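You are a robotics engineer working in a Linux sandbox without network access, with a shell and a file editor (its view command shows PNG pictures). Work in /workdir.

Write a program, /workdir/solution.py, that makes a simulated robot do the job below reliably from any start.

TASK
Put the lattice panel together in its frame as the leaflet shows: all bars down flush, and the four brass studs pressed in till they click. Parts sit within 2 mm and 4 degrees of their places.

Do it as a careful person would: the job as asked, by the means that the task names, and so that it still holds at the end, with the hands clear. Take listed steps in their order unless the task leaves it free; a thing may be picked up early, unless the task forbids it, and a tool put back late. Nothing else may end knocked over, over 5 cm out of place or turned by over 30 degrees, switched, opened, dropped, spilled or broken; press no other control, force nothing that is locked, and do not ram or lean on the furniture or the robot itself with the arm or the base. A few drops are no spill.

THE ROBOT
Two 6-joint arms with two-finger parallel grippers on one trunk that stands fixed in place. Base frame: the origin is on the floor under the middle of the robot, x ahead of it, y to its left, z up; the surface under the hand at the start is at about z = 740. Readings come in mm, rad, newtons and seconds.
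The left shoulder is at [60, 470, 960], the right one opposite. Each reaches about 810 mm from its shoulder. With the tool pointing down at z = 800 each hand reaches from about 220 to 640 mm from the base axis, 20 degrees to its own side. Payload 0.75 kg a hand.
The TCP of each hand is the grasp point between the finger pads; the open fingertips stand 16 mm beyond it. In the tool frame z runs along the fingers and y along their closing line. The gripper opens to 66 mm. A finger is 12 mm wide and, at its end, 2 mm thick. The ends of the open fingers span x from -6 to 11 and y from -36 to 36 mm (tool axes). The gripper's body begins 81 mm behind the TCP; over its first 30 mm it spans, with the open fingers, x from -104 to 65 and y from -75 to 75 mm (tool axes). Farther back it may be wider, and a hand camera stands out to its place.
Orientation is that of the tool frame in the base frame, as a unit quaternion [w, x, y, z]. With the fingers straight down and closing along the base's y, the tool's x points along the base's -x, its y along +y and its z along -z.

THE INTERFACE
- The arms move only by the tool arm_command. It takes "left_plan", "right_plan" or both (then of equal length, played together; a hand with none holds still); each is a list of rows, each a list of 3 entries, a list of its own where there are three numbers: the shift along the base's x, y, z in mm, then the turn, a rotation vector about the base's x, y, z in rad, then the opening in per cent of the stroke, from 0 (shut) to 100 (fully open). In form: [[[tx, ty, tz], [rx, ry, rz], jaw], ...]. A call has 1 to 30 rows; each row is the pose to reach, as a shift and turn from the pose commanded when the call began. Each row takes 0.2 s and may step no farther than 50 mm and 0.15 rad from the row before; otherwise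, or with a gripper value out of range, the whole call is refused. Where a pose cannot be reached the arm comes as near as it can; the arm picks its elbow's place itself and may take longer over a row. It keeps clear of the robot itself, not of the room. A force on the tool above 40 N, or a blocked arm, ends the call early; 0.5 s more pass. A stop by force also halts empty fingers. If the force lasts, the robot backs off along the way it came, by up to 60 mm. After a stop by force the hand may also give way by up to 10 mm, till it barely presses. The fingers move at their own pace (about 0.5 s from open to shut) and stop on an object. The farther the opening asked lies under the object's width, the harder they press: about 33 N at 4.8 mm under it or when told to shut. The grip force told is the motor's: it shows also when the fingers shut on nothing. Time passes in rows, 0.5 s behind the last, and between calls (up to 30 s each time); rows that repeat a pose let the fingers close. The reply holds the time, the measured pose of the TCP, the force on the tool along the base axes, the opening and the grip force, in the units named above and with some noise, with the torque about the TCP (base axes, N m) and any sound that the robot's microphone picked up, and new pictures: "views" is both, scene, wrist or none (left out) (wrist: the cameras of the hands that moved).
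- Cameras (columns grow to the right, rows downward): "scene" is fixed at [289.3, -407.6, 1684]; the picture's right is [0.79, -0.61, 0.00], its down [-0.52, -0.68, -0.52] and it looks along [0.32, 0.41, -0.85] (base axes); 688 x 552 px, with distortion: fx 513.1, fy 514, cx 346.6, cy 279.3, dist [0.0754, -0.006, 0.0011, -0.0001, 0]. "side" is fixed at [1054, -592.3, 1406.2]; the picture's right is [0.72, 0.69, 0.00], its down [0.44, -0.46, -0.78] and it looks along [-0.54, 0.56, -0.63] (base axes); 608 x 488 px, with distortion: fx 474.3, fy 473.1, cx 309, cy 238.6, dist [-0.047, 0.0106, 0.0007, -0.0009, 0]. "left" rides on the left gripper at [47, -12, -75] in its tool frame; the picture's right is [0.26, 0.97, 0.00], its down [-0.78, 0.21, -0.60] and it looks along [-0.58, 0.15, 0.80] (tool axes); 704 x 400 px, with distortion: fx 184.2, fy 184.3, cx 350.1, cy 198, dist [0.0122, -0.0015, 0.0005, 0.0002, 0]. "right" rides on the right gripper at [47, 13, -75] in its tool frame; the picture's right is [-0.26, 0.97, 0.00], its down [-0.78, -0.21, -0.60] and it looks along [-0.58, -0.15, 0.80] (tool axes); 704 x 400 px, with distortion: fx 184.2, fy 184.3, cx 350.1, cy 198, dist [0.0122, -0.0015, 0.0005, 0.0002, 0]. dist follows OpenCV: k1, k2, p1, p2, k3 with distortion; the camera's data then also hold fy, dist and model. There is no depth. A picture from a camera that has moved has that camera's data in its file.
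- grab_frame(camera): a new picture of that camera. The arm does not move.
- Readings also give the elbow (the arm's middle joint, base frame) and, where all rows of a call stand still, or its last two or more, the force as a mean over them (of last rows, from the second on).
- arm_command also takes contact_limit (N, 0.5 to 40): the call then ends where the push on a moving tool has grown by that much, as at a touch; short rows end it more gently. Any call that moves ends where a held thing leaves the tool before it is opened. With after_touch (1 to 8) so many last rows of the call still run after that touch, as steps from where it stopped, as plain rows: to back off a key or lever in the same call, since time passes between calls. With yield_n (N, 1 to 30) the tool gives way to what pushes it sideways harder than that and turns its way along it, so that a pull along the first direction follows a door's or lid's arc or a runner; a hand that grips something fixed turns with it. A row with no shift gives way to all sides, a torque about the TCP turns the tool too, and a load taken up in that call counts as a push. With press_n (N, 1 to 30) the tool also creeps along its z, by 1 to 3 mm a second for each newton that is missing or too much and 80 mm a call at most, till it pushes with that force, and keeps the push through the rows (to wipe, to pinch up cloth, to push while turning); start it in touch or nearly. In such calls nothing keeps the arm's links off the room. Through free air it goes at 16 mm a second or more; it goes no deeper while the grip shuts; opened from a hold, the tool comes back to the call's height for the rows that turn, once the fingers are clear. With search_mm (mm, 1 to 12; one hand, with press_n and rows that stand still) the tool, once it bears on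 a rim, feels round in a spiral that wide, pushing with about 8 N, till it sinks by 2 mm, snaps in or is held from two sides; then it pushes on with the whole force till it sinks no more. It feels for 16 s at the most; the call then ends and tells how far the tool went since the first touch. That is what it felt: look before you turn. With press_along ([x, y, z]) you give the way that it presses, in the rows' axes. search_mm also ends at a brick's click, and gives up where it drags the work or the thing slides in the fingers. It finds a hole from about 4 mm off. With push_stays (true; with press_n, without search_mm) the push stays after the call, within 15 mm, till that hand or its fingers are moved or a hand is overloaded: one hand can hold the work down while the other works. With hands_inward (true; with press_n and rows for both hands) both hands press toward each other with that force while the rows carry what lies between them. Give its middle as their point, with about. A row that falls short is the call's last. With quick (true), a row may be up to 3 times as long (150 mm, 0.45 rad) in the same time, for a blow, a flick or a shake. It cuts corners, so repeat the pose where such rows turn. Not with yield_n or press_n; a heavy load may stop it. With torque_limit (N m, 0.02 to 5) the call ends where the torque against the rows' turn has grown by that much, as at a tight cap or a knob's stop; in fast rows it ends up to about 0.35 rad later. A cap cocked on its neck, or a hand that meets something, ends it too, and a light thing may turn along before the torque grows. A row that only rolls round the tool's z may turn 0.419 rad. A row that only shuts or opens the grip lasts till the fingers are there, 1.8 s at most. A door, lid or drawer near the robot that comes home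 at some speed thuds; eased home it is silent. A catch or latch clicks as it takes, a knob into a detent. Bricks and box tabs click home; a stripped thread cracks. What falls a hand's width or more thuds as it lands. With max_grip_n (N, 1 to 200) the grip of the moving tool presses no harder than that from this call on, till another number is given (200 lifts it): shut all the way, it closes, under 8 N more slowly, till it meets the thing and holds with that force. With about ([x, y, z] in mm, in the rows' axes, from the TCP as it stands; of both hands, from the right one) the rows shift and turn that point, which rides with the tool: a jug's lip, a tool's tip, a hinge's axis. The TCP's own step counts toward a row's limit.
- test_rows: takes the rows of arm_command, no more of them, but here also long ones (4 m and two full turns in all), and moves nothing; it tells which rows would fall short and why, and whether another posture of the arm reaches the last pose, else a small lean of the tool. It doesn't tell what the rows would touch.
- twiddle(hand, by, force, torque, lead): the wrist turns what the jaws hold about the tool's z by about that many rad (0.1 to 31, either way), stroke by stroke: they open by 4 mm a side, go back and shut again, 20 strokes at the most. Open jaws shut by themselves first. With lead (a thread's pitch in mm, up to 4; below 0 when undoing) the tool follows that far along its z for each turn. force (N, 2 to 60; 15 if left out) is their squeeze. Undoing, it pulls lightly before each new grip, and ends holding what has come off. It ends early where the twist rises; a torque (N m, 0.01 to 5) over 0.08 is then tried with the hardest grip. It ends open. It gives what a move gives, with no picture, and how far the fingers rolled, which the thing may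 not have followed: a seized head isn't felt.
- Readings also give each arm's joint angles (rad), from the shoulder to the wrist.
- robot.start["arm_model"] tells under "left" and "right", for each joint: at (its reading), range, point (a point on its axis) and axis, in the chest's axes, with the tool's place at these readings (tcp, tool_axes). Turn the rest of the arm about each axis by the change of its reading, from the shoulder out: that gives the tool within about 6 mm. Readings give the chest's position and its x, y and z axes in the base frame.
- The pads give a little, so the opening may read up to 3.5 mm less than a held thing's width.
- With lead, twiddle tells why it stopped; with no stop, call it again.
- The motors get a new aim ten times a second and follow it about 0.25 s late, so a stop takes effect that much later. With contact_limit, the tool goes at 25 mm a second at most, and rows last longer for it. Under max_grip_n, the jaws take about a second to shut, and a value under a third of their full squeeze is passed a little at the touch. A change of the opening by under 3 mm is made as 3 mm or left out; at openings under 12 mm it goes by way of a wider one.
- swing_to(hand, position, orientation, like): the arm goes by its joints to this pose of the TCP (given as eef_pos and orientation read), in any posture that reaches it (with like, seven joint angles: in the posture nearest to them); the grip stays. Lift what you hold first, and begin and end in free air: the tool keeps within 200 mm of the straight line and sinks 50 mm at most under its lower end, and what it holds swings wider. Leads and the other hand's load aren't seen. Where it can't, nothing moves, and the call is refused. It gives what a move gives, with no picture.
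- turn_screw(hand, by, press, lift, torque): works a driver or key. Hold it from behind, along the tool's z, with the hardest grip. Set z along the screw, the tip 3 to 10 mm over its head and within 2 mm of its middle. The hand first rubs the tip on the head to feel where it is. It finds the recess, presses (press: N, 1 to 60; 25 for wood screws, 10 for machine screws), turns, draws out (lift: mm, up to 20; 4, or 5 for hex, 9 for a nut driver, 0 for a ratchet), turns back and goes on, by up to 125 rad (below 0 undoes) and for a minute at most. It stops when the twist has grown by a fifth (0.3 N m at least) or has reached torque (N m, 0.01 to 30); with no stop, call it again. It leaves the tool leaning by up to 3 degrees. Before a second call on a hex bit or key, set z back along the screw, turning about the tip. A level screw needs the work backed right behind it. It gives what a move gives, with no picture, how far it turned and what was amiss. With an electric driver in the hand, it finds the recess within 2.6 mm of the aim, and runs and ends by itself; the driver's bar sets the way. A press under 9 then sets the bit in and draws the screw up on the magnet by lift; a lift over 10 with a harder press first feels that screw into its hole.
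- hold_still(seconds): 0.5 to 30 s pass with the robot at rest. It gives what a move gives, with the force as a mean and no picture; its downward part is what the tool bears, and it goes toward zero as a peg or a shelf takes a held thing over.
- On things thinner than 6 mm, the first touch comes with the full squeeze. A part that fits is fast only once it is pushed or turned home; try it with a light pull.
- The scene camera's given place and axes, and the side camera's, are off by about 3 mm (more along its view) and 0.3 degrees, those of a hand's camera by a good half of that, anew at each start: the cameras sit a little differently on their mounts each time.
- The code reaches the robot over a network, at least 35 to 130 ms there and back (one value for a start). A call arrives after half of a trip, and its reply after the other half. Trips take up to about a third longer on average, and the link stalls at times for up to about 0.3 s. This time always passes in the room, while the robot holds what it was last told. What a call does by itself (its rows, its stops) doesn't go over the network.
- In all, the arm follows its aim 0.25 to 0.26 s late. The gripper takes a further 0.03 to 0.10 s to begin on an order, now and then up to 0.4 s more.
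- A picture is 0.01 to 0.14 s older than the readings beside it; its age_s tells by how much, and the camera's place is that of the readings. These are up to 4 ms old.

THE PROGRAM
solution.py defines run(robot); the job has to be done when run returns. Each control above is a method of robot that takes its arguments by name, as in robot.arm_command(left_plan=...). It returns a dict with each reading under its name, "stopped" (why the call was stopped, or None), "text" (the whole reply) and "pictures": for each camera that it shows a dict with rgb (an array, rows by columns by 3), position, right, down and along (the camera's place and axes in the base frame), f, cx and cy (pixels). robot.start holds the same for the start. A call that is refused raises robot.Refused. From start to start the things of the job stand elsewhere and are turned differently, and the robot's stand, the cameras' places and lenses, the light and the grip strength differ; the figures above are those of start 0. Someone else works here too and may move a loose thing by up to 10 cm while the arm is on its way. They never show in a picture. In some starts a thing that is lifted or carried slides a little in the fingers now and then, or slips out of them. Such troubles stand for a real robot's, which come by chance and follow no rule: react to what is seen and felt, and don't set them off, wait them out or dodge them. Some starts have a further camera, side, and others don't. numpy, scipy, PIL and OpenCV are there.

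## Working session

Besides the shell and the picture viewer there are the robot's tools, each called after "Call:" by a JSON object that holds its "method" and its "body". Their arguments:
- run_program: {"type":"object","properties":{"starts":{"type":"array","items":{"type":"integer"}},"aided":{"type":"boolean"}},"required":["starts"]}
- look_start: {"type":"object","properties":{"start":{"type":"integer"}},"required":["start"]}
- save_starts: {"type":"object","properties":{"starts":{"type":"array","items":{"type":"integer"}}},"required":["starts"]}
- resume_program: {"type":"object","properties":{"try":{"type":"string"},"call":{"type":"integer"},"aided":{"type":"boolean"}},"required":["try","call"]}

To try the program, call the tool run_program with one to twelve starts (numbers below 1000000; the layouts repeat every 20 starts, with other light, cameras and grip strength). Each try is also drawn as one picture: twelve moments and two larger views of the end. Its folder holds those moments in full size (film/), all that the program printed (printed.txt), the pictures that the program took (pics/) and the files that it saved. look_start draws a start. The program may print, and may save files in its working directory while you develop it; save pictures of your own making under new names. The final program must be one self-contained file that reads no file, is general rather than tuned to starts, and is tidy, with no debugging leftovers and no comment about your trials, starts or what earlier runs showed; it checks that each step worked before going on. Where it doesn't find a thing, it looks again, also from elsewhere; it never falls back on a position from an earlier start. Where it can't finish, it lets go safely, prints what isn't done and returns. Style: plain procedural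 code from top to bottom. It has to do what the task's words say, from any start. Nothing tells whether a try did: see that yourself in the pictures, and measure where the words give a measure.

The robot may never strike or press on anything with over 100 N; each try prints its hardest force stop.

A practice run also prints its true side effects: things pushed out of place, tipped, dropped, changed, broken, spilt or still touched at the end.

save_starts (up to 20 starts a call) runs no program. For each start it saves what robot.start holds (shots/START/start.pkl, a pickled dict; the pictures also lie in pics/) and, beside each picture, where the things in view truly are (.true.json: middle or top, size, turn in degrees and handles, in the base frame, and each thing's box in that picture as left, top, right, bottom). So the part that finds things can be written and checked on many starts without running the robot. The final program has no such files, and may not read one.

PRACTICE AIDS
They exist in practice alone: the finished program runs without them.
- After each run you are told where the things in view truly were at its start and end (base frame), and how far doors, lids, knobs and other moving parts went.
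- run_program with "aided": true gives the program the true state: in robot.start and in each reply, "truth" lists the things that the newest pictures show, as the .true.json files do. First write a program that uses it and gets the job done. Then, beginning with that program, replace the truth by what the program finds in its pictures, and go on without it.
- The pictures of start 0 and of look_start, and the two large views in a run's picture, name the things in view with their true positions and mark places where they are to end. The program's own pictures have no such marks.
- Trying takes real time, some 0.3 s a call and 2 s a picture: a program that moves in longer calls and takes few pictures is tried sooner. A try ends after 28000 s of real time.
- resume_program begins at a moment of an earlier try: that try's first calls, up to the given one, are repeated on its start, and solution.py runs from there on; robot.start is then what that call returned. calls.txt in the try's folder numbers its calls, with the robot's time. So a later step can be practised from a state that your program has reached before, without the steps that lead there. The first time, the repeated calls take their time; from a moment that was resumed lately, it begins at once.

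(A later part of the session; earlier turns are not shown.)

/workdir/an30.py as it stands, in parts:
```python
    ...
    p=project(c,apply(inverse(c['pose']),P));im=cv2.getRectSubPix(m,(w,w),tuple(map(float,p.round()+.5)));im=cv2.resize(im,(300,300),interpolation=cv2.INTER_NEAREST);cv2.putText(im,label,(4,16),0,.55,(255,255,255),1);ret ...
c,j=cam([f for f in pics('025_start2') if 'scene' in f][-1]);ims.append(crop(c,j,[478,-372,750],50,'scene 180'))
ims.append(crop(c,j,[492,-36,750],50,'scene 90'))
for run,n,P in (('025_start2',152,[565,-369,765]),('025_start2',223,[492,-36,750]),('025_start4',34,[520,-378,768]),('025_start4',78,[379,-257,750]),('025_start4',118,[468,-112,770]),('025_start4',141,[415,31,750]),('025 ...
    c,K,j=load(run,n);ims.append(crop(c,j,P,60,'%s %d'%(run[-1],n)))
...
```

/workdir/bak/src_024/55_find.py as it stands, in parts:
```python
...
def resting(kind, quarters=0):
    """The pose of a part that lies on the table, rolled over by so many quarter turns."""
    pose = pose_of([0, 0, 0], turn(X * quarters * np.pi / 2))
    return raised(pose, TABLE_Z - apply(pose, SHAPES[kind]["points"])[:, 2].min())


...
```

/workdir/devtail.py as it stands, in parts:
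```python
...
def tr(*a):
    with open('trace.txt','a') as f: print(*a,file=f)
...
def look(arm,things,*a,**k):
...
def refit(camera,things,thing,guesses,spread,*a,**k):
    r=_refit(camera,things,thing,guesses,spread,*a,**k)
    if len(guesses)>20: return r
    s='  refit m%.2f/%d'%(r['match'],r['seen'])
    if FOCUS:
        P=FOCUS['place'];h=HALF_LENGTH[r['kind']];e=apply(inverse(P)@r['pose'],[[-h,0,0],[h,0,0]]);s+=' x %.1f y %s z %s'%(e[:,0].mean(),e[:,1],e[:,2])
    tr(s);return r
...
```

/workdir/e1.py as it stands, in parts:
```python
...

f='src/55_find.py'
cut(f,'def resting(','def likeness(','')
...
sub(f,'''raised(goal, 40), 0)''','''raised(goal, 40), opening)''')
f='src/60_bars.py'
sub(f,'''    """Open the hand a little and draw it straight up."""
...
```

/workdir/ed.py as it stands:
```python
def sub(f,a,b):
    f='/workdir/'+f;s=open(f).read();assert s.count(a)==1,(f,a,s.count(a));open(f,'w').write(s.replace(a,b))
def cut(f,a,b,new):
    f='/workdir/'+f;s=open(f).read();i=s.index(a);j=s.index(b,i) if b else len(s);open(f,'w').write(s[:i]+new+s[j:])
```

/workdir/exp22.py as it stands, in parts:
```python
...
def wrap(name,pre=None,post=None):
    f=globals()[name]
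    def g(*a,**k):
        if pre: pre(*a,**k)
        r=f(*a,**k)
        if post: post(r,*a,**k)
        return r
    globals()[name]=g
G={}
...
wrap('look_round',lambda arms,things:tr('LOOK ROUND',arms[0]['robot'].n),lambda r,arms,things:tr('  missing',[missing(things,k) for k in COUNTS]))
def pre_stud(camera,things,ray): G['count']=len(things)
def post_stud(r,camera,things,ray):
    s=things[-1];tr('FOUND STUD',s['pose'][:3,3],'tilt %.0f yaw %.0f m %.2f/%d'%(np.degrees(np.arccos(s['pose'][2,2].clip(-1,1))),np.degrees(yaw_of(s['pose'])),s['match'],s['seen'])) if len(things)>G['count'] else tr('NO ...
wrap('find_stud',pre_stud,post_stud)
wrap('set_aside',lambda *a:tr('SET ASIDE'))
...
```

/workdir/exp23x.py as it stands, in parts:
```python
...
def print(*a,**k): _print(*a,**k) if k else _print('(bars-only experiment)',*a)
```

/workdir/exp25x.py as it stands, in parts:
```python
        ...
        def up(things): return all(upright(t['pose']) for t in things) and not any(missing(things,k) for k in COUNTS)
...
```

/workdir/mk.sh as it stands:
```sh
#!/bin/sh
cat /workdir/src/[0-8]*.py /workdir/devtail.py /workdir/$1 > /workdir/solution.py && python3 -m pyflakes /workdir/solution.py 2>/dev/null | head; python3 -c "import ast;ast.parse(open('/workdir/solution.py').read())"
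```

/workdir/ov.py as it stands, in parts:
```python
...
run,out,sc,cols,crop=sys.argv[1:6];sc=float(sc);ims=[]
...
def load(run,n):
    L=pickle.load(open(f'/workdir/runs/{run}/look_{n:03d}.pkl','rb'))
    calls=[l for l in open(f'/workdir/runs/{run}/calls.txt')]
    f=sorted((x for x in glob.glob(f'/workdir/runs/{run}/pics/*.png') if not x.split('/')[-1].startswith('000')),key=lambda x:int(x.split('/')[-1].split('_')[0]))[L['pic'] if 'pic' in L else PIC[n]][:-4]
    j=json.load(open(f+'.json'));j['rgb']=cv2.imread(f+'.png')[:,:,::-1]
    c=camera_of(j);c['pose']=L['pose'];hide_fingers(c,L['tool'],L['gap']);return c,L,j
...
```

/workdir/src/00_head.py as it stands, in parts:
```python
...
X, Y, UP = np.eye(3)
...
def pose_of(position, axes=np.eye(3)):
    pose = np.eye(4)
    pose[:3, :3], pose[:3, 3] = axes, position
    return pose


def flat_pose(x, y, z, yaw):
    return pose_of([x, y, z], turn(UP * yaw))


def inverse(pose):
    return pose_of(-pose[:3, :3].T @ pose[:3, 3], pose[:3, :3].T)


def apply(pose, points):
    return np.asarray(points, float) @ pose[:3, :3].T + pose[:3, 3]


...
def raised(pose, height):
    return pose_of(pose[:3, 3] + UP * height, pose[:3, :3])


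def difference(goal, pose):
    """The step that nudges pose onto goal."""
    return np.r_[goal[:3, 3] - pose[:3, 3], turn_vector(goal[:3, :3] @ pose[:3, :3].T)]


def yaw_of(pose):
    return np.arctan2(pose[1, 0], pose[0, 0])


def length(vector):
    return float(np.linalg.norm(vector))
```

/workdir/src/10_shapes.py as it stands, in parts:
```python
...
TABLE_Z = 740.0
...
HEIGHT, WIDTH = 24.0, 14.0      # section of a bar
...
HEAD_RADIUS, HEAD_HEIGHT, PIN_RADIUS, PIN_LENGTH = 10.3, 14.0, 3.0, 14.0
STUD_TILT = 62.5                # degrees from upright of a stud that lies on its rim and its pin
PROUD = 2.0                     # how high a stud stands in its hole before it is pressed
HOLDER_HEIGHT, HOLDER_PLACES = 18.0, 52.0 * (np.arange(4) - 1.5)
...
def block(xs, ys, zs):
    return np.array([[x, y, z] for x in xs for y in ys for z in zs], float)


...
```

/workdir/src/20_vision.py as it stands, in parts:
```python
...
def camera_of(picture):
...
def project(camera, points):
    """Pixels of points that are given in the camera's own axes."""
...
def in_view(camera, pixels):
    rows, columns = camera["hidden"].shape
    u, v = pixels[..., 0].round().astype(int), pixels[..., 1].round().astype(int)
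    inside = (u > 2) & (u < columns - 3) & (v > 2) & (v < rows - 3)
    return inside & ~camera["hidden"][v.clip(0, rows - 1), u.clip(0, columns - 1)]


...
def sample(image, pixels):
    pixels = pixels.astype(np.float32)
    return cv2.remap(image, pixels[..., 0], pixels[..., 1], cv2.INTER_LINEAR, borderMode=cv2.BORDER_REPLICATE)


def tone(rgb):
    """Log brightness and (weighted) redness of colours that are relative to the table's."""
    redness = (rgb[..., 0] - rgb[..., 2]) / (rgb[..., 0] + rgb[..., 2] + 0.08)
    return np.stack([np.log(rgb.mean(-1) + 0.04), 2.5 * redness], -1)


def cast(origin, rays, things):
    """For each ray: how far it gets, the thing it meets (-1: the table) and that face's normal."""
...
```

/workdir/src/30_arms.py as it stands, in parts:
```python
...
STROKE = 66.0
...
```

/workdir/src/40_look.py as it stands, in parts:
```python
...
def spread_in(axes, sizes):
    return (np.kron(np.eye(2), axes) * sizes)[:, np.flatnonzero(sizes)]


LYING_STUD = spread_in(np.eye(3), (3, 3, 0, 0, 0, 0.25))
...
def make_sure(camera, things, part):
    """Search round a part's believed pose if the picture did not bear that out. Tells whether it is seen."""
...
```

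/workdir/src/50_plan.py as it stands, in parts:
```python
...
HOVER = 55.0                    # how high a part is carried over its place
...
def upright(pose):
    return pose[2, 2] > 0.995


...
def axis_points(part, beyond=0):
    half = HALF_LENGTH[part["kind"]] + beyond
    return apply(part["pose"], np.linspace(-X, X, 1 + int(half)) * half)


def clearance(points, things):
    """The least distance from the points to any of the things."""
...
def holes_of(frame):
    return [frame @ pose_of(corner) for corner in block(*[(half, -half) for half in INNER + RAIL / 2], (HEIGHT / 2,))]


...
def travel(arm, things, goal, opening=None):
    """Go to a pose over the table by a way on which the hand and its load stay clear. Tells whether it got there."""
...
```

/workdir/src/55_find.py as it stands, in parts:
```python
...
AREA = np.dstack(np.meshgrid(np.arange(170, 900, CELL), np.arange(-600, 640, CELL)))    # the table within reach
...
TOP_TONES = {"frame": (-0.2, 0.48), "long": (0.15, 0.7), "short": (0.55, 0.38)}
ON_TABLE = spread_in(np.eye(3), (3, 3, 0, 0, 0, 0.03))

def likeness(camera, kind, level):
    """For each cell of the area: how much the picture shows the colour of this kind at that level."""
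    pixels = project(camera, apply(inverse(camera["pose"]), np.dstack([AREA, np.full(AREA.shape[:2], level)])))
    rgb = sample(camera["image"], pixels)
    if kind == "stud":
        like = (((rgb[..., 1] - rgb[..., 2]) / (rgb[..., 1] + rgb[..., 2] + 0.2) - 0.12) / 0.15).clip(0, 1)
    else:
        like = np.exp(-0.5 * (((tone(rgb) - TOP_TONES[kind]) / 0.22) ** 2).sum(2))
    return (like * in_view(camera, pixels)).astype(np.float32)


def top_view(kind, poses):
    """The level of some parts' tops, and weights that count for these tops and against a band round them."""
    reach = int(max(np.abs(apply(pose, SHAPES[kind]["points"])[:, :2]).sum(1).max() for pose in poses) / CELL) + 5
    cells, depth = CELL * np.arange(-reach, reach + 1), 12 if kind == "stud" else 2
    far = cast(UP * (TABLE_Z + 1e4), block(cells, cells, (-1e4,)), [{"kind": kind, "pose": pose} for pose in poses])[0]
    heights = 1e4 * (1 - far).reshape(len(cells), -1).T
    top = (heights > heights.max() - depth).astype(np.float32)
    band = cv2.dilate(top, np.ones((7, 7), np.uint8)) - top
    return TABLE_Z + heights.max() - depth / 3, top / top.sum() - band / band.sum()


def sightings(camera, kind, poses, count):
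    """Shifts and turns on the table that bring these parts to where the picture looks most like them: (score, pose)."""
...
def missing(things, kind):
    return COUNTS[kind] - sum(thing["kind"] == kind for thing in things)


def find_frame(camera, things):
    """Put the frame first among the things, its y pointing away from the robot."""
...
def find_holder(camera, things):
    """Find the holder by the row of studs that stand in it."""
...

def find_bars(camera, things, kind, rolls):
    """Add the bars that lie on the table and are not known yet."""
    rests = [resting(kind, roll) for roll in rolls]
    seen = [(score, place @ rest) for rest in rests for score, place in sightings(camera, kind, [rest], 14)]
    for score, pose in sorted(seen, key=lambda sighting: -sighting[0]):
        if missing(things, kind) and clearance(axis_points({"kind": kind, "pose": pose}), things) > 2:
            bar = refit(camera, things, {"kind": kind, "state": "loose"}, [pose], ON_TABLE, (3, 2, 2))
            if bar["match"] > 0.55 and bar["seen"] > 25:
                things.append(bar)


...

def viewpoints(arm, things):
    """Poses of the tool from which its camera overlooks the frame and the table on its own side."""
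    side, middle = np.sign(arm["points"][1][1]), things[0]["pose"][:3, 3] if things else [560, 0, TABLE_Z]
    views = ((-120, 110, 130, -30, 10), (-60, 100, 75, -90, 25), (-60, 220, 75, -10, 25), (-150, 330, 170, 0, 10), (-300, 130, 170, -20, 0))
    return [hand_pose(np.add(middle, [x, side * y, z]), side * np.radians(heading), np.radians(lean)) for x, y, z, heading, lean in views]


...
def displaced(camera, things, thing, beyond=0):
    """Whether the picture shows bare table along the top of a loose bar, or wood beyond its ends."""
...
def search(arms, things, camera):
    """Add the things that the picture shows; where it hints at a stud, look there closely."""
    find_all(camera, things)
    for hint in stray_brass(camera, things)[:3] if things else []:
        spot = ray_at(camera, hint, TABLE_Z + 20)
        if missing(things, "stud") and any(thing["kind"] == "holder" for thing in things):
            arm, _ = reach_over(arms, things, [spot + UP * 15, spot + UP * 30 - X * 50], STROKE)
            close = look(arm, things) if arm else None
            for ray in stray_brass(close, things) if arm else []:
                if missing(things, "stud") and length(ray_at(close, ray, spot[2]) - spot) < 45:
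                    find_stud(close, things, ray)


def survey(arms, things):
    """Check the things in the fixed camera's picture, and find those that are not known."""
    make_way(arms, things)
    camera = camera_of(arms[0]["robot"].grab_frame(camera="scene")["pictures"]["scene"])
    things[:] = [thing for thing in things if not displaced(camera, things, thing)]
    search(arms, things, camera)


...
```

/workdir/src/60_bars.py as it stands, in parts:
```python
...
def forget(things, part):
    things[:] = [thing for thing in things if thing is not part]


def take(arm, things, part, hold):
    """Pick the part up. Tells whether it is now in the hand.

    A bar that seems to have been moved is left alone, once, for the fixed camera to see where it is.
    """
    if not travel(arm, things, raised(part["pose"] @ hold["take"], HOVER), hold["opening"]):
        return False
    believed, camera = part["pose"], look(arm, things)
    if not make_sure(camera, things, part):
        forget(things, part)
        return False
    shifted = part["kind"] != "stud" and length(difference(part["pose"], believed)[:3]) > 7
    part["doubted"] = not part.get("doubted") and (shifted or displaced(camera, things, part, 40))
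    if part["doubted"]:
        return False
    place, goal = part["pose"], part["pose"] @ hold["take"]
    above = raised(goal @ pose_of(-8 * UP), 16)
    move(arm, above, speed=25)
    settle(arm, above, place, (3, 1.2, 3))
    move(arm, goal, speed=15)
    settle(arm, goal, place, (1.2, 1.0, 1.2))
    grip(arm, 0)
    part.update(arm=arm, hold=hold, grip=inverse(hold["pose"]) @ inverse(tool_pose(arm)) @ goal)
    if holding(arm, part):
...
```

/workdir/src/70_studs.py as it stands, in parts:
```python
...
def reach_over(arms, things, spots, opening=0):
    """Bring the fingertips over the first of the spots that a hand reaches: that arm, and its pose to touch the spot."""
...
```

View /workdir/pics/a.png

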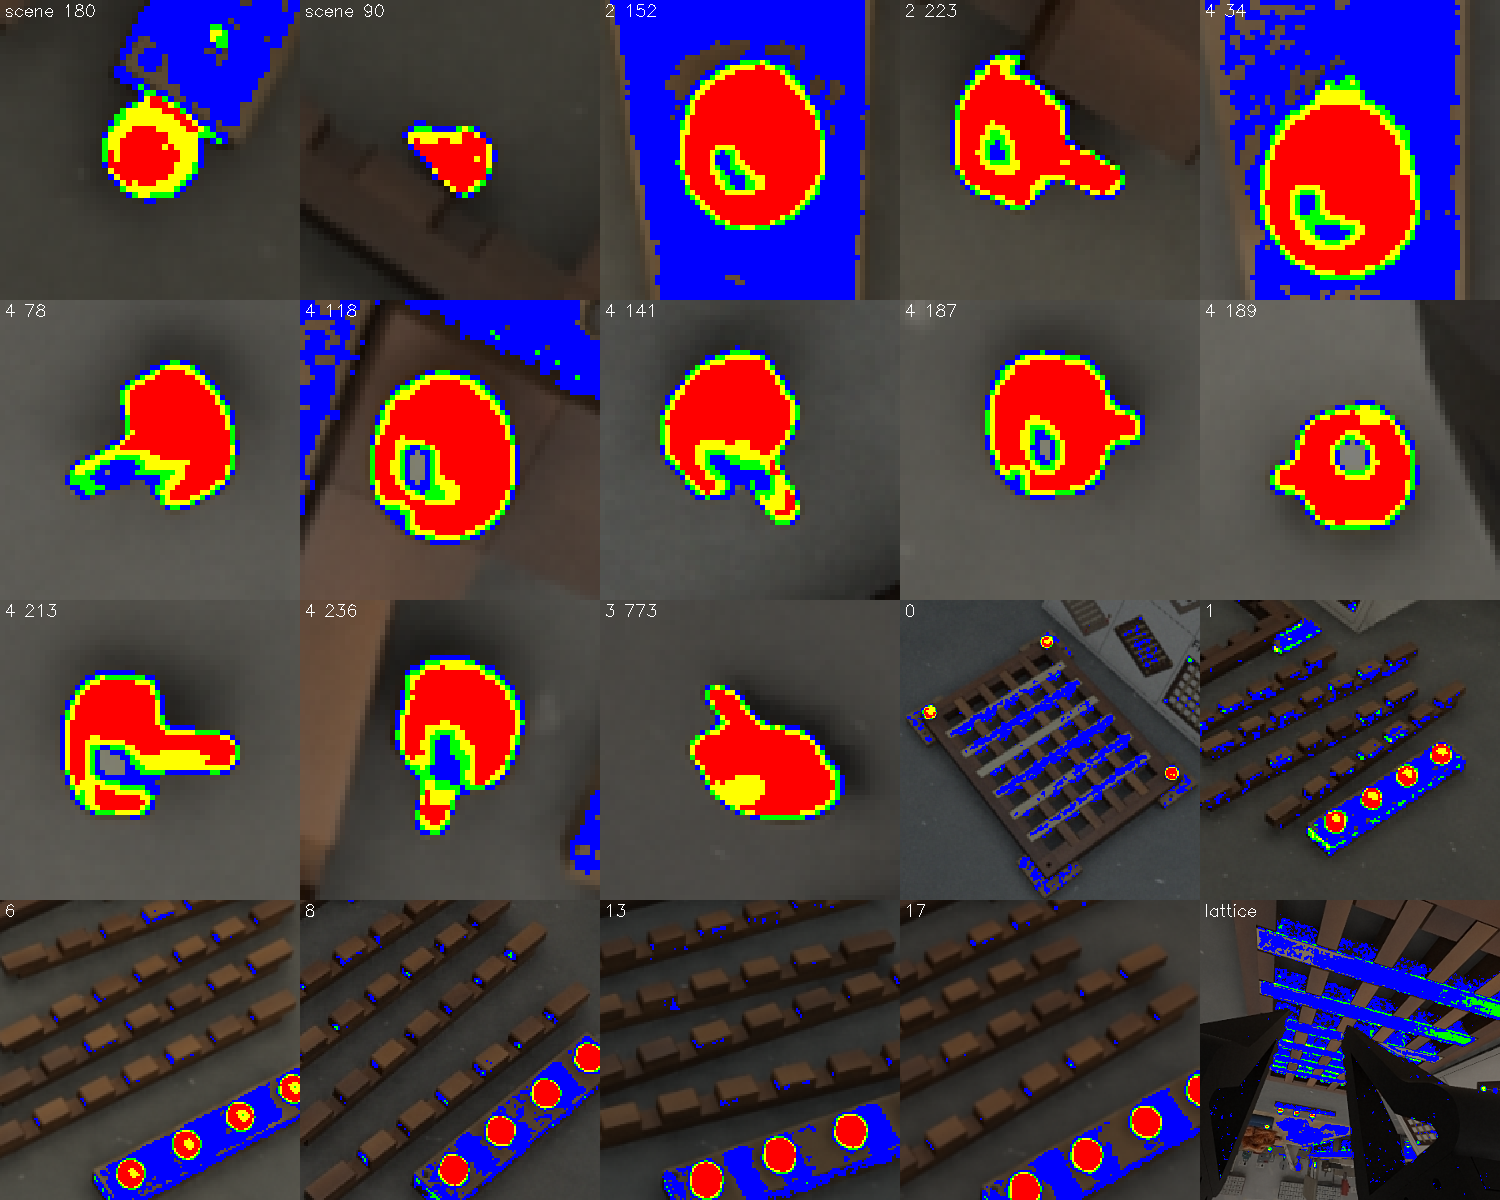

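```bash
cd /workdir; cat > e3.py <<'EOF'
from ed import *
f='src/55_find.py'
cut(f,'def likeness(','def top_view(','''def brass_of(camera):
    """The pixels that show brass, which is yellower than any of the woods, or a highlight on it."""
    red, green, blue = camera["image"].transpose(2, 0, 1)
    yellow = green - blue - 0.6 * (red - green).clip(0) > 0.068 * (red + green + blue + 0.3)
    highlight = (green > camera["glare"][1] * 0.93) & (cv2.dilate(yellow.astype(np.uint8), np.ones((7, 7))) > 0)
    return ((yellow | highlight) & ~camera["hidden"]).astype(np.float32)


def likeness(camera, kind, level):
    """For each cell of the area: how much the picture shows the colour of this kind at that level."""
    pixels = project(camera, apply(inverse(camera["pose"]), np.dstack([AREA, np.full(AREA.shape[:2], level)])))
    if kind == "stud":
        like = sample(brass_of(camera), pixels)
    else:
        like = np.exp(-0.5 * (((tone(sample(camera["image"], pixels)) - TOP_TONES[kind]) / 0.22) ** 2).sum(2))
    return (like * in_view(camera, pixels)).astype(np.float32)


''')
cut(f,'def find_bars(','def viewpoints(','''def find_bars(camera, things, kind):
    """Add the bars that lie on the table and are not known yet: upright, unless another way up suits clearly better."""
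    bars = []
    for roll in (0, 90, 180):
        rest = resting(kind, roll)
        for _, place in sightings(camera, kind, [rest], 14):
            if clearance(axis_points({"kind": kind, "pose": place @ rest}), things) > 2:
                bar = refit(camera, things, {"kind": kind, "state": "loose"}, [place @ rest], ON_TABLE, (3, 2, 2))
                bars += [bar] * bool(bar["match"] > 0.55 and bar["seen"] > 25)
    for bar in sorted(bars, key=lambda bar: -bar["match"] * bar["seen"] / (bar["seen"] + 20) - 0.05 * upright(bar["pose"])):
        if missing(things, kind) and clearance(axis_points(bar), things) > 4:
            things.append(bar)


def find_all(camera, things):
    """Add whatever the picture shows of the frame, the holder and the bars that are not known yet."""
    if not things:
        find_frame(camera, things)
    if things and not any(thing["kind"] == "holder" for thing in things):
        find_holder(camera, things)
    for kind in ("short", "long"):
        if things and missing(things, kind):
            find_bars(camera, things, kind)


def ray_at(camera, ray, level):
    return camera["pose"][:3, 3] + ray * (level - camera["pose"][2, 3]) / ray[2]


def off_ray(camera, ray, pose):
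    """How far the head of a stud at this pose is from a ray of the camera."""
    return length(np.cross(apply(pose, UP * HEAD_HEIGHT / 2) - camera["pose"][:3, 3], ray)) / length(ray)


def across_ray(camera, ray):
    """Two steps across the ray that each move it by a millimetre near the table."""
    return np.linalg.svd(ray[None])[2][1:] * ray[2] / (TABLE_Z + 15 - camera["pose"][2, 3])


def stray_brass(camera, things):
    """Rays to the brass patches of a stud's size that no known stud accounts for, the fullest first."""
    lens, found = np.vstack([np.c_[np.diag(camera["focal"]), camera["centre"]], UP]), []
    patches = cv2.morphologyEx(brass_of(camera).astype(np.uint8), cv2.MORPH_OPEN, np.ones((3, 3)))
    for outline in cv2.findContours(patches, cv2.RETR_EXTERNAL, cv2.CHAIN_APPROX_NONE)[0]:
        rays = cv2.convertPointsToHomogeneous(cv2.undistortPoints(outline.astype(float), lens, np.array(camera["dist"])))[:, 0]
        rays = rays @ camera["pose"][:3, :3].T / np.linalg.norm(rays, axis=1)[:, None]
        ray = (rays.min(0) + rays.max(0)) / 2
        spot = ray_at(camera, ray, TABLE_Z + 15)[:2]
        narrow, wide = sorted(cv2.minAreaRect((rays @ np.linalg.pinv(across_ray(camera, ray))).astype(np.float32))[1])
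        known = any(thing["kind"] == "stud" and off_ray(camera, ray, thing["pose"]) < 14 for thing in things)
        if ray[2] < 0 and 7 < narrow and wide < 45 and np.all((spot > AREA[0, 0]) & (spot < AREA[-1, -1])) and not known:
            found.append((-narrow, tuple(ray)))
    return [np.array(ray) for _, ray in sorted(found)]


def stud_guesses(camera, things, ray):
    """The ways a stud may lie along the ray: on the table or on top of a thing."""
    rests = [flat_pose(0, 0, 0, yaw) @ resting("stud", roll) for roll in (STUD_TILT, 90) for yaw in np.radians(range(0, 360, 20))]
    guesses = []
    for rise in (0, HOLDER_HEIGHT, HEIGHT):
        spot = ray_at(camera, ray, TABLE_Z + rise + HEAD_RADIUS)
        depths = cast(spot + UP * 1e3, block((-5, 0, 5), (-5, 0, 5), (-1e3,)), things)[0] * 1e3 - 1e3
        if np.any(np.abs(depths - HEAD_RADIUS) < 2):
            guesses += [pose_of(np.r_[spot[:2] - 3 * rest[:2, 2], rise]) @ rest for rest in rests + [resting("stud", 180)]]
    return guesses


def stud_near(camera, things, spot, believed=()):
    """The unknown stud that a close picture shows near the spot, or None. Its outline must cover the brass pixels."""
    rays = [ray for ray in stray_brass(camera, things) if off_ray(camera, ray, pose_of(spot)) < 45]
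    if not rays:
        return None
    ray, eye = rays[0], camera["pose"][:3, 3]
    holes = holes_of(things[0]["pose"]) + [thing["pose"] @ pose_of(X * x) for thing in things if thing["kind"] == "holder" for x in HOLDER_PLACES]
    guesses = [(0.12, raised(hole, PROUD / 2), spread_in(np.eye(3), (1, 1, 2, 0, 0, 0))) for hole in holes if off_ray(camera, ray, hole) < 8]
    guesses += [(0.03, pose, LYING_STUD) for pose in believed] + [(0, pose, LYING_STUD) for pose in stud_guesses(camera, things, ray)]
    bundle = ray + block(np.arange(-24, 25), np.arange(-24, 25), (0,))[:, :2] @ across_ray(camera, ray)
    pixels = project(camera, bundle @ camera["pose"][:3, :3])
    bundle, pixels = bundle[in_view(camera, pixels)], pixels[in_view(camera, pixels)]
    brass, backdrop = sample(brass_of(camera), pixels[None])[0], cast(eye, bundle, things)[0]
    best = (0.62, None)
    for favour, guess, spread in guesses:
        stud = refit(camera, things, {"kind": "stud", "state": "loose"}, [guess], spread, (5, 3, 2, 2))
        covered = cast(eye, bundle, [stud])[0] < backdrop
        score = favour + np.minimum(covered, brass).sum() / np.maximum(covered, brass).sum().clip(1)
        best = (score, stud) if score > best[0] else best
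    return best[1]


''')
cut(f,'    for hint in stray_brass','def survey(','''    for hint in stray_brass(camera, things)[:3] if any(thing["kind"] == "holder" for thing in things) else []:
        spot = ray_at(camera, hint, TABLE_Z + 15)
        if missing(things, "stud"):
            arm, _ = reach_over(arms, things, [spot + UP * 20, spot + UP * 35 - X * 50], STROKE)
            stud = arm and stud_near(look(arm, things), things, spot)
            things += [stud] if stud else []


''')
f='src/60_bars.py'
cut(f,'def take(','    place, goal = part','''def sight(arm, things, part):
    """Look at the part from over it. Tells whether it is there, turned as it was believed to be.

    A bar that seems to have been moved is doubted, once, for the fixed camera to see where it is.
    """
    believed, camera = part["pose"], look(arm, things)
    if part["kind"] == "stud" and not upright(believed):
        found = stud_near(camera, [thing for thing in things if thing is not part], believed[:3, 3], [part["pose"]])
        part.update(found or {})
    else:
        found = make_sure(camera, things, part)
    if not found:
        forget(things, part)
        return False
    change = difference(part["pose"], believed)
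    shifted = part["kind"] != "stud" and length(change[:3]) > 7
    part["doubted"] = not part.get("doubted") and (shifted or displaced(camera, things, part, 40))
    return not part["doubted"] and length(change[3:]) < 0.3


def take(arm, things, part, hold):
    """Pick the part up. Tells whether it is now in the hand."""
    if not (travel(arm, things, raised(part["pose"] @ hold["take"], HOVER), hold["opening"]) and sight(arm, things, part)):
        return False
''')
sub('exp22.py',"""def pre_stud(camera,things,ray): G['count']=len(things)
def post_stud(r,camera,things,ray):
    s=things[-1];tr(""","""def post_stud(s,camera,things,spot,*a):
    tr(""")
sub('exp22.py',"""if len(things)>G['count'] else tr('NO STUD at',ray_at(camera,ray,750))
wrap('find_stud',pre_stud,post_stud)""","""if s else tr('NO STUD at',spot)
wrap('stud_near',None,post_stud)""")
sub('devtail.py',"if len(guesses)>20: return r","if thing['kind']=='stud' and 'pose' not in thing: return r")
EOF
python3 e3.py; cat > t9.py <<'EOF'
import sys
sys.argv=['x','r','o','1','1','-'];__name__='x'
exec(open('ov.py').read())
import re
src=open('src/55_find.py').read();src=src[src.index('def stud_near'):src.index('def viewpoints')].replace("best = (score, stud) if","ALL.append((score,stud));best = (score, stud) if");exec(src)
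for run,n,P,true in (('025_start2',152,[565,-369,765],'hole'),('025_start2',223,[492,-36,750],'90 3'),('025_start4',34,[520,-378,768],'on pin'),('025_start4',78,[379,-257,750],'90 44'),('025_start4',118,[468,-112,770],'hole'),('025_start4',141,[415,31,750],'90 -89'),('025_start4',187,[383,-131,750],'59 -141'),('025_start4',189,[383,-131,750],'59 -141'),('025_start4',213,[381,-124,750],'90 28'),('025_start4',236,[491,-170,750],'90 -86'),('022_start3',773,[392,-89,750],'62 112'),('022_start3',784,[392,-89,750],'62 112')):
    c,K,j=load(run,n);th=[t for t in K['things'] if not(t['kind']=='stud' and length(t['pose'][:3,3]-P)<25)];t0=time.time();ALL=[]
    s=stud_near(c,th,np.array(P,float));ALL.sort(key=lambda a:-a[0]);out=[]
    for sc,s in ALL:
        if not any(length(s['pose'][:3,2]-o['pose'][:3,2])<.25 and length(s['pose'][:3,3]-o['pose'][:3,3])<6 for _,o in out): out.append((sc,s))
    print(run,n,true,'%.1fs'%(time.time()-t0),' | '.join('%.2f z%.0f t%.0f y%.0f m%.2f'%(sc,s['pose'][2,3],np.degrees(np.arccos(s['pose'][2,2].clip(-1,1))),np.degrees(yaw_of(s['pose'])),s['match']) for sc,s in out[:4]))
def pics(run): return sorted(glob.glob(f'runs/{run}/pics/*.png'),key=lambda x:int(x.split('/')[-1].split('_')[0]))
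def cam(f):
    j=json.load(open(f[:-4]+'.json'));j['rgb']=cv2.imread(f)[:,:,::-1];return camera_of(j)
print([ray_at(c,r,755).round() for c in [cam([f for f in pics('025_start2') if 'scene' in f][-1])] for r in stray_brass(c,[])])
EOF
python3 t9.py; cat t5.py
```

```text
025_start2 152 hole 0.7s 1.06 z758 t0 y-0 m0.96 | 0.91 z772 t180 y0 m1.00 | 0.88 z767 t63 y-63 m0.72 | 0.88 z767 t63 y-116 m0.69
025_start2 223 90 3 0.7s 0.86 z750 t90 y2 m0.86 | 0.77 z749 t63 y-11 m0.58 | 0.73 z750 t90 y80 m0.42 | 0.71 z754 t180 y-1 m0.45
025_start4 34 on pin 0.7s 0.88 z767 t63 y-102 m0.52 | 0.87 z767 t62 y-80 m0.52 | 0.86 z767 t63 y-59 m0.58 | 0.85 z767 t63 y-124 m0.56
025_start4 78 90 44 0.7s 0.84 z750 t90 y-137 m0.76 | 0.74 z749 t63 y-123 m0.63 | 0.72 z750 t90 y-154 m0.48 | 0.71 z754 t180 y-9 m0.64
025_start4 118 hole 0.8s 0.99 z766 t0 y-90 m0.85 | 0.84 z778 t180 y-0 m0.90 | 0.82 z773 t63 y-134 m0.72 | 0.81 z773 t63 y-3 m0.66
025_start4 141 90 -89 0.7s 0.89 z750 t90 y-90 m0.81 | 0.79 z749 t63 y-93 m0.66 | 0.76 z754 t180 y-0 m0.46 | 0.75 z749 t63 y-116 m0.64
025_start4 187 59 -141 0.7s 0.88 z749 t63 y17 m0.86 | 0.84 z754 t180 y-2 m0.83 | 0.84 z749 t63 y-72 m0.77 | 0.83 z749 t62 y-19 m0.59
025_start4 189 59 -141 0.7s 0.89 z749 t62 y17 m1.00 | 0.87 z754 t180 y-1 m0.81 | 0.84 z749 t63 y-91 m0.56 | 0.83 z749 t62 y-23 m0.59
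025_start4 213 90 28 0.7s 0.89 z750 t90 y29 m0.73 | 0.78 z749 t63 y17 m0.63 | 0.69 z749 t63 y-93 m0.37 | 0.69 z749 t63 y37 m0.55
025_start4 236 90 -86 0.7s 0.87 z750 t90 y-86 m0.74 | 0.77 z749 t63 y-82 m0.73 | 0.76 z754 t180 y0 m0.60 | 0.74 z749 t63 y11 m0.47
022_start3 773 62 112 0.7s 0.86 z749 t63 y98 m0.93 | 0.85 z750 t90 y56 m0.78 | 0.83 z749 t62 y-168 m0.68 | 0.82 z750 t90 y-168 m0.60
022_start3 784 62 112 0.7s 0.92 z754 t180 y2 m1.00 | 0.90 z749 t63 y103 m1.00 | 0.86 z749 t63 y135 m0.65 | 0.85 z749 t63 y52 m0.55
[array([ 478., -372.,  755.]), array([ 621., -374.,  755.]), array([ 674., -374.,  755.]), array([491., -39., 755.]), array([863., 209., 755.])]
exec(open('/workdir/dev.py').read())
for st in map(int,sys.argv[2:]):
    s=pickle.load(open(f'shots/{st}/start.pkl','rb'));c=camera_of(s['pictures'][sys.argv[1]]);T=all_truth(st)
    th=[];t0=time.time();find_all(c,th)
    F=[t for t in T if t['kind']=='frame'][0]['pose']@inverse(th[0]['pose'])
    o=''
    for t in th[1:]:
        p=F@t['pose'];L=[u for u in T if u['kind']==t['kind']]
        d=min(length(u['pose'][:2,3]-p[:2,3]) for u in L) if L else length(p[:2,3]-[587,-380])
        o+=' %s%.0f%s'%(t['kind'][:2],d,('/%.2f'%t['match'] if 'match' in t else '')+('R' if p[2,2]<.9 else ''))
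    print(st,'%.1fs'%(time.time()-t0),'F %.2f'%th[0]['match'],th[0]['pose'][:2,3].round(),o)
```

```bash
cd /workdir; ls; wc -l src/*.py; cat mk.sh; cat exp22.py; ls runs | tail -30
```

```text
an1.py
an10.py
an11.py
an12.py
an13.py
an14.py
an15.py
an16.py
an17.py
an2.py
an22.py
an23.py
an24.py
an25.py
an26.py
an27.py
an28.py
an29.py
an3.py
an30.py
an4.py
an5.py
an6.py
an7.py
an8.py
an9.py
bak
crop.py
dev.py
devtail.py
e1.py
e2.py
e3.py
ed.py
exp1.py
exp10.py
exp11.py
exp12.py
exp13.py
exp2.py
exp20.py
exp21.py
exp22.py
exp23.py
exp23x.py
exp25.py
exp25x.py
exp3.py
exp4.py
exp5.py
exp6.py
exp7.py
exp8.py
exp9.py
kin.py
lib0.py
lib1.py
mk.sh
mont.py
ov.py
pics
runs
shots
solution.py
src
stair.npy
start0
summ.py
t1.py
t10.py
t2.py
t2b.sh
t3.py
t4.py
t5.py
t6.py
t7.py
t8.py
t9.py
tv.sh
   67 src/00_head.py
  104 src/10_shapes.py
  224 src/20_vision.py
  206 src/30_arms.py
   93 src/40_look.py
  242 src/50_plan.py
  217 src/55_find.py
  177 src/60_bars.py
   96 src/70_studs.py
   95 src/80_main.py
 1521 total
#!/bin/sh
cat /workdir/src/[0-8]*.py /workdir/devtail.py /workdir/$1 > /workdir/solution.py && python3 -m pyflakes /workdir/solution.py 2>/dev/null | head; python3 -c "import ast;ast.parse(open('/workdir/solution.py').read())"
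RESUME=None
def wrap(name,pre=None,post=None):
    f=globals()[name]
    def g(*a,**k):
        if pre: pre(*a,**k)
        r=f(*a,**k)
        if post: post(r,*a,**k)
        return r
    globals()[name]=g
G={}
def angles(T):
    h=np.arctan2(-T[0,1],T[1,1]);z=turn(-UP*h)@T[:3,2];return 'head %.0f lean %.0f roll %.0f'%tuple(np.degrees([h,np.arcsin(z[0]),np.arcsin(T[2,1])]))
def save_state(arms,things,*a):
    n=arms[0]['robot'].n
    A=[{k:v for k,v in a.items() if k not in('robot','reply')} for a in arms]
    _pickle.dump((A,plain(things),n),open('state_%03d.pkl'%n,'wb'))
def pre_take(arm,things,part,hold):
    tr('TAKE call',arm['robot'].n,'t %.0f'%arm['robot'].t,part['kind'],part['pose'][:3,3],arm['hand'],'k=%d L=%.0f w=%.0f'%(round(hold['pads'][0]/42),np.degrees(np.arccos(-hold['pose'][2,2].clip(-1,1))),hold['width']),angles(part['pose']@hold['take']),'strain %.1f'%strain(arm,part['pose']@hold['take'],[t for t in things if t is not part],hold['opening']));FOCUS.update(part=part,place=part['pose'])
wrap('take',pre_take,lambda r,arm,things,part,hold:tr('  took',r,arm['gap'],'DOUBTED' if part.get('doubted') else ''))
def pre_lower(arm,things,part,place,last):
    tr('  TO',place[:2,3],'roll %.0f'%np.degrees(np.arccos(place[2,2].clip(-1,1))),angles(place@part['hold']['pose']),last,'strain %.1f'%strain(arm,raised(place,RELEASE)@inverse(part['grip']),[t for t in things if t is not part],part['hold']['width']+7));FOCUS.update(part=part,place=place)
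wrap('lower_into',pre_lower,lambda r,arm,*a:tr('  lowered',r,'call',arm['robot'].n) if r else tr('  LOWER FAILED call',arm['robot'].n,arm['gap']))
def names(things): return ' '.join('%s(%.0f,%.0f,%.0f%s)'%(t['kind'][:2],*t['pose'][:2,3],np.degrees(yaw_of(t['pose'])),'' if t['pose'][2,2]>.99 else ' ROLLED %.1f'%t['pose'][2,2]) for t in things)
def pre_survey(arms,things): G['arms']=arms;FOCUS.clear();save_state(arms,things);G['before']=list(things);G['n']=arms[0]['robot'].n
def post_survey(r,arms,things):
    new=[t for t in things if not any(t is u for u in G['before'])];old=[t for t in G['before'] if not any(t is u for u in things)];miss=[missing(things,k) for k in COUNTS]
    tr('SURVEY call' if new or old or any(miss) else '  survey',G['n'],'-',arms[0]['robot'].n,'missing',miss,'gone',names(old),'new',names(new))
wrap('survey',pre_survey,post_survey)
wrap('look_round',lambda arms,things:tr('LOOK ROUND',arms[0]['robot'].n),lambda r,arms,things:tr('  missing',[missing(things,k) for k in COUNTS]))
def post_stud(s,camera,things,spot,*a):
    tr('FOUND STUD',s['pose'][:3,3],'tilt %.0f yaw %.0f m %.2f/%d'%(np.degrees(np.arccos(s['pose'][2,2].clip(-1,1))),np.degrees(yaw_of(s['pose'])),s['match'],s['seen'])) if s else tr('NO STUD at',spot)
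wrap('stud_near',None,post_stud)
wrap('set_aside',lambda *a:tr('SET ASIDE'))
def pre_finish(arms,things,part,slot): save_state(arms,things);FOCUS.update(part=part,place=slot);tr('  finish call',arms[0]['robot'].n,slot[:2,3])
for f in ('finish_bar','finish_stud'): wrap(f,pre_finish,lambda r,*a:tr('  home' if r else '  NOT HOME'))
wrap('inspect',None,lambda r,*a:tr('  heights',r))
wrap('press',lambda arm,goal,f:tr('  PRESS',arm['hand'],apply(goal,UP*TIP)))
wrap('forget',lambda things,part:tr('  FORGET',names([part])))
wrap('travel',None,lambda r,*a,**k:None if r else tr('  TRAVEL FAILED'))
wrap('dip',lambda arm,bar,slot,sway:tr('  DIP AGAIN',sway) if abs(sway)>.02 else None)
GAPS=[]
wrap('take_reading',None,lambda r,arm,reply:GAPS.append((getattr(arm['robot'],'n',0),arm['hand'],arm['gap'],reply.get('t'))))
_run=run
def run(robot):
    robot=Rec(robot)
    try:
        if not RESUME: return _run(robot)
        arms,things,robot.n=_pickle.load(open('/workdir/runs/%s/state_%03d.pkl'%RESUME,'rb'));G['arms']=arms
        for a in arms: a['robot']=robot;a.setdefault('clicks',0)
        for kind,slot in slots_of(things):
            if not any(t['state']=='home' and length(t['pose'][:3,3]-slot[:3,3])<5 for t in things) and not fill(arms,things,kind,slot): tr('GAVE UP');break
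        make_way(arms,things)
    finally: save_all();_pickle.dump(GAPS,open('gaps.pkl','wb'));tr('END call',robot.n,'t %.0f'%robot.t,'cpu %.0f'%_time.process_time())
004_start0
005_start1
006_start2
007_start15
007_start3
008_start3
009_start3
010_start3
011_start3
012_start0
012_start1
012_start3
013_start1
014_start1
015_start1
016_start1
017_start1
018_start1
019_start1
020_start1
021_start0
021_start3
022_start0
022_start3
023_start0
024_start0
025_start2
025_start4
025_start5
025_start7
```

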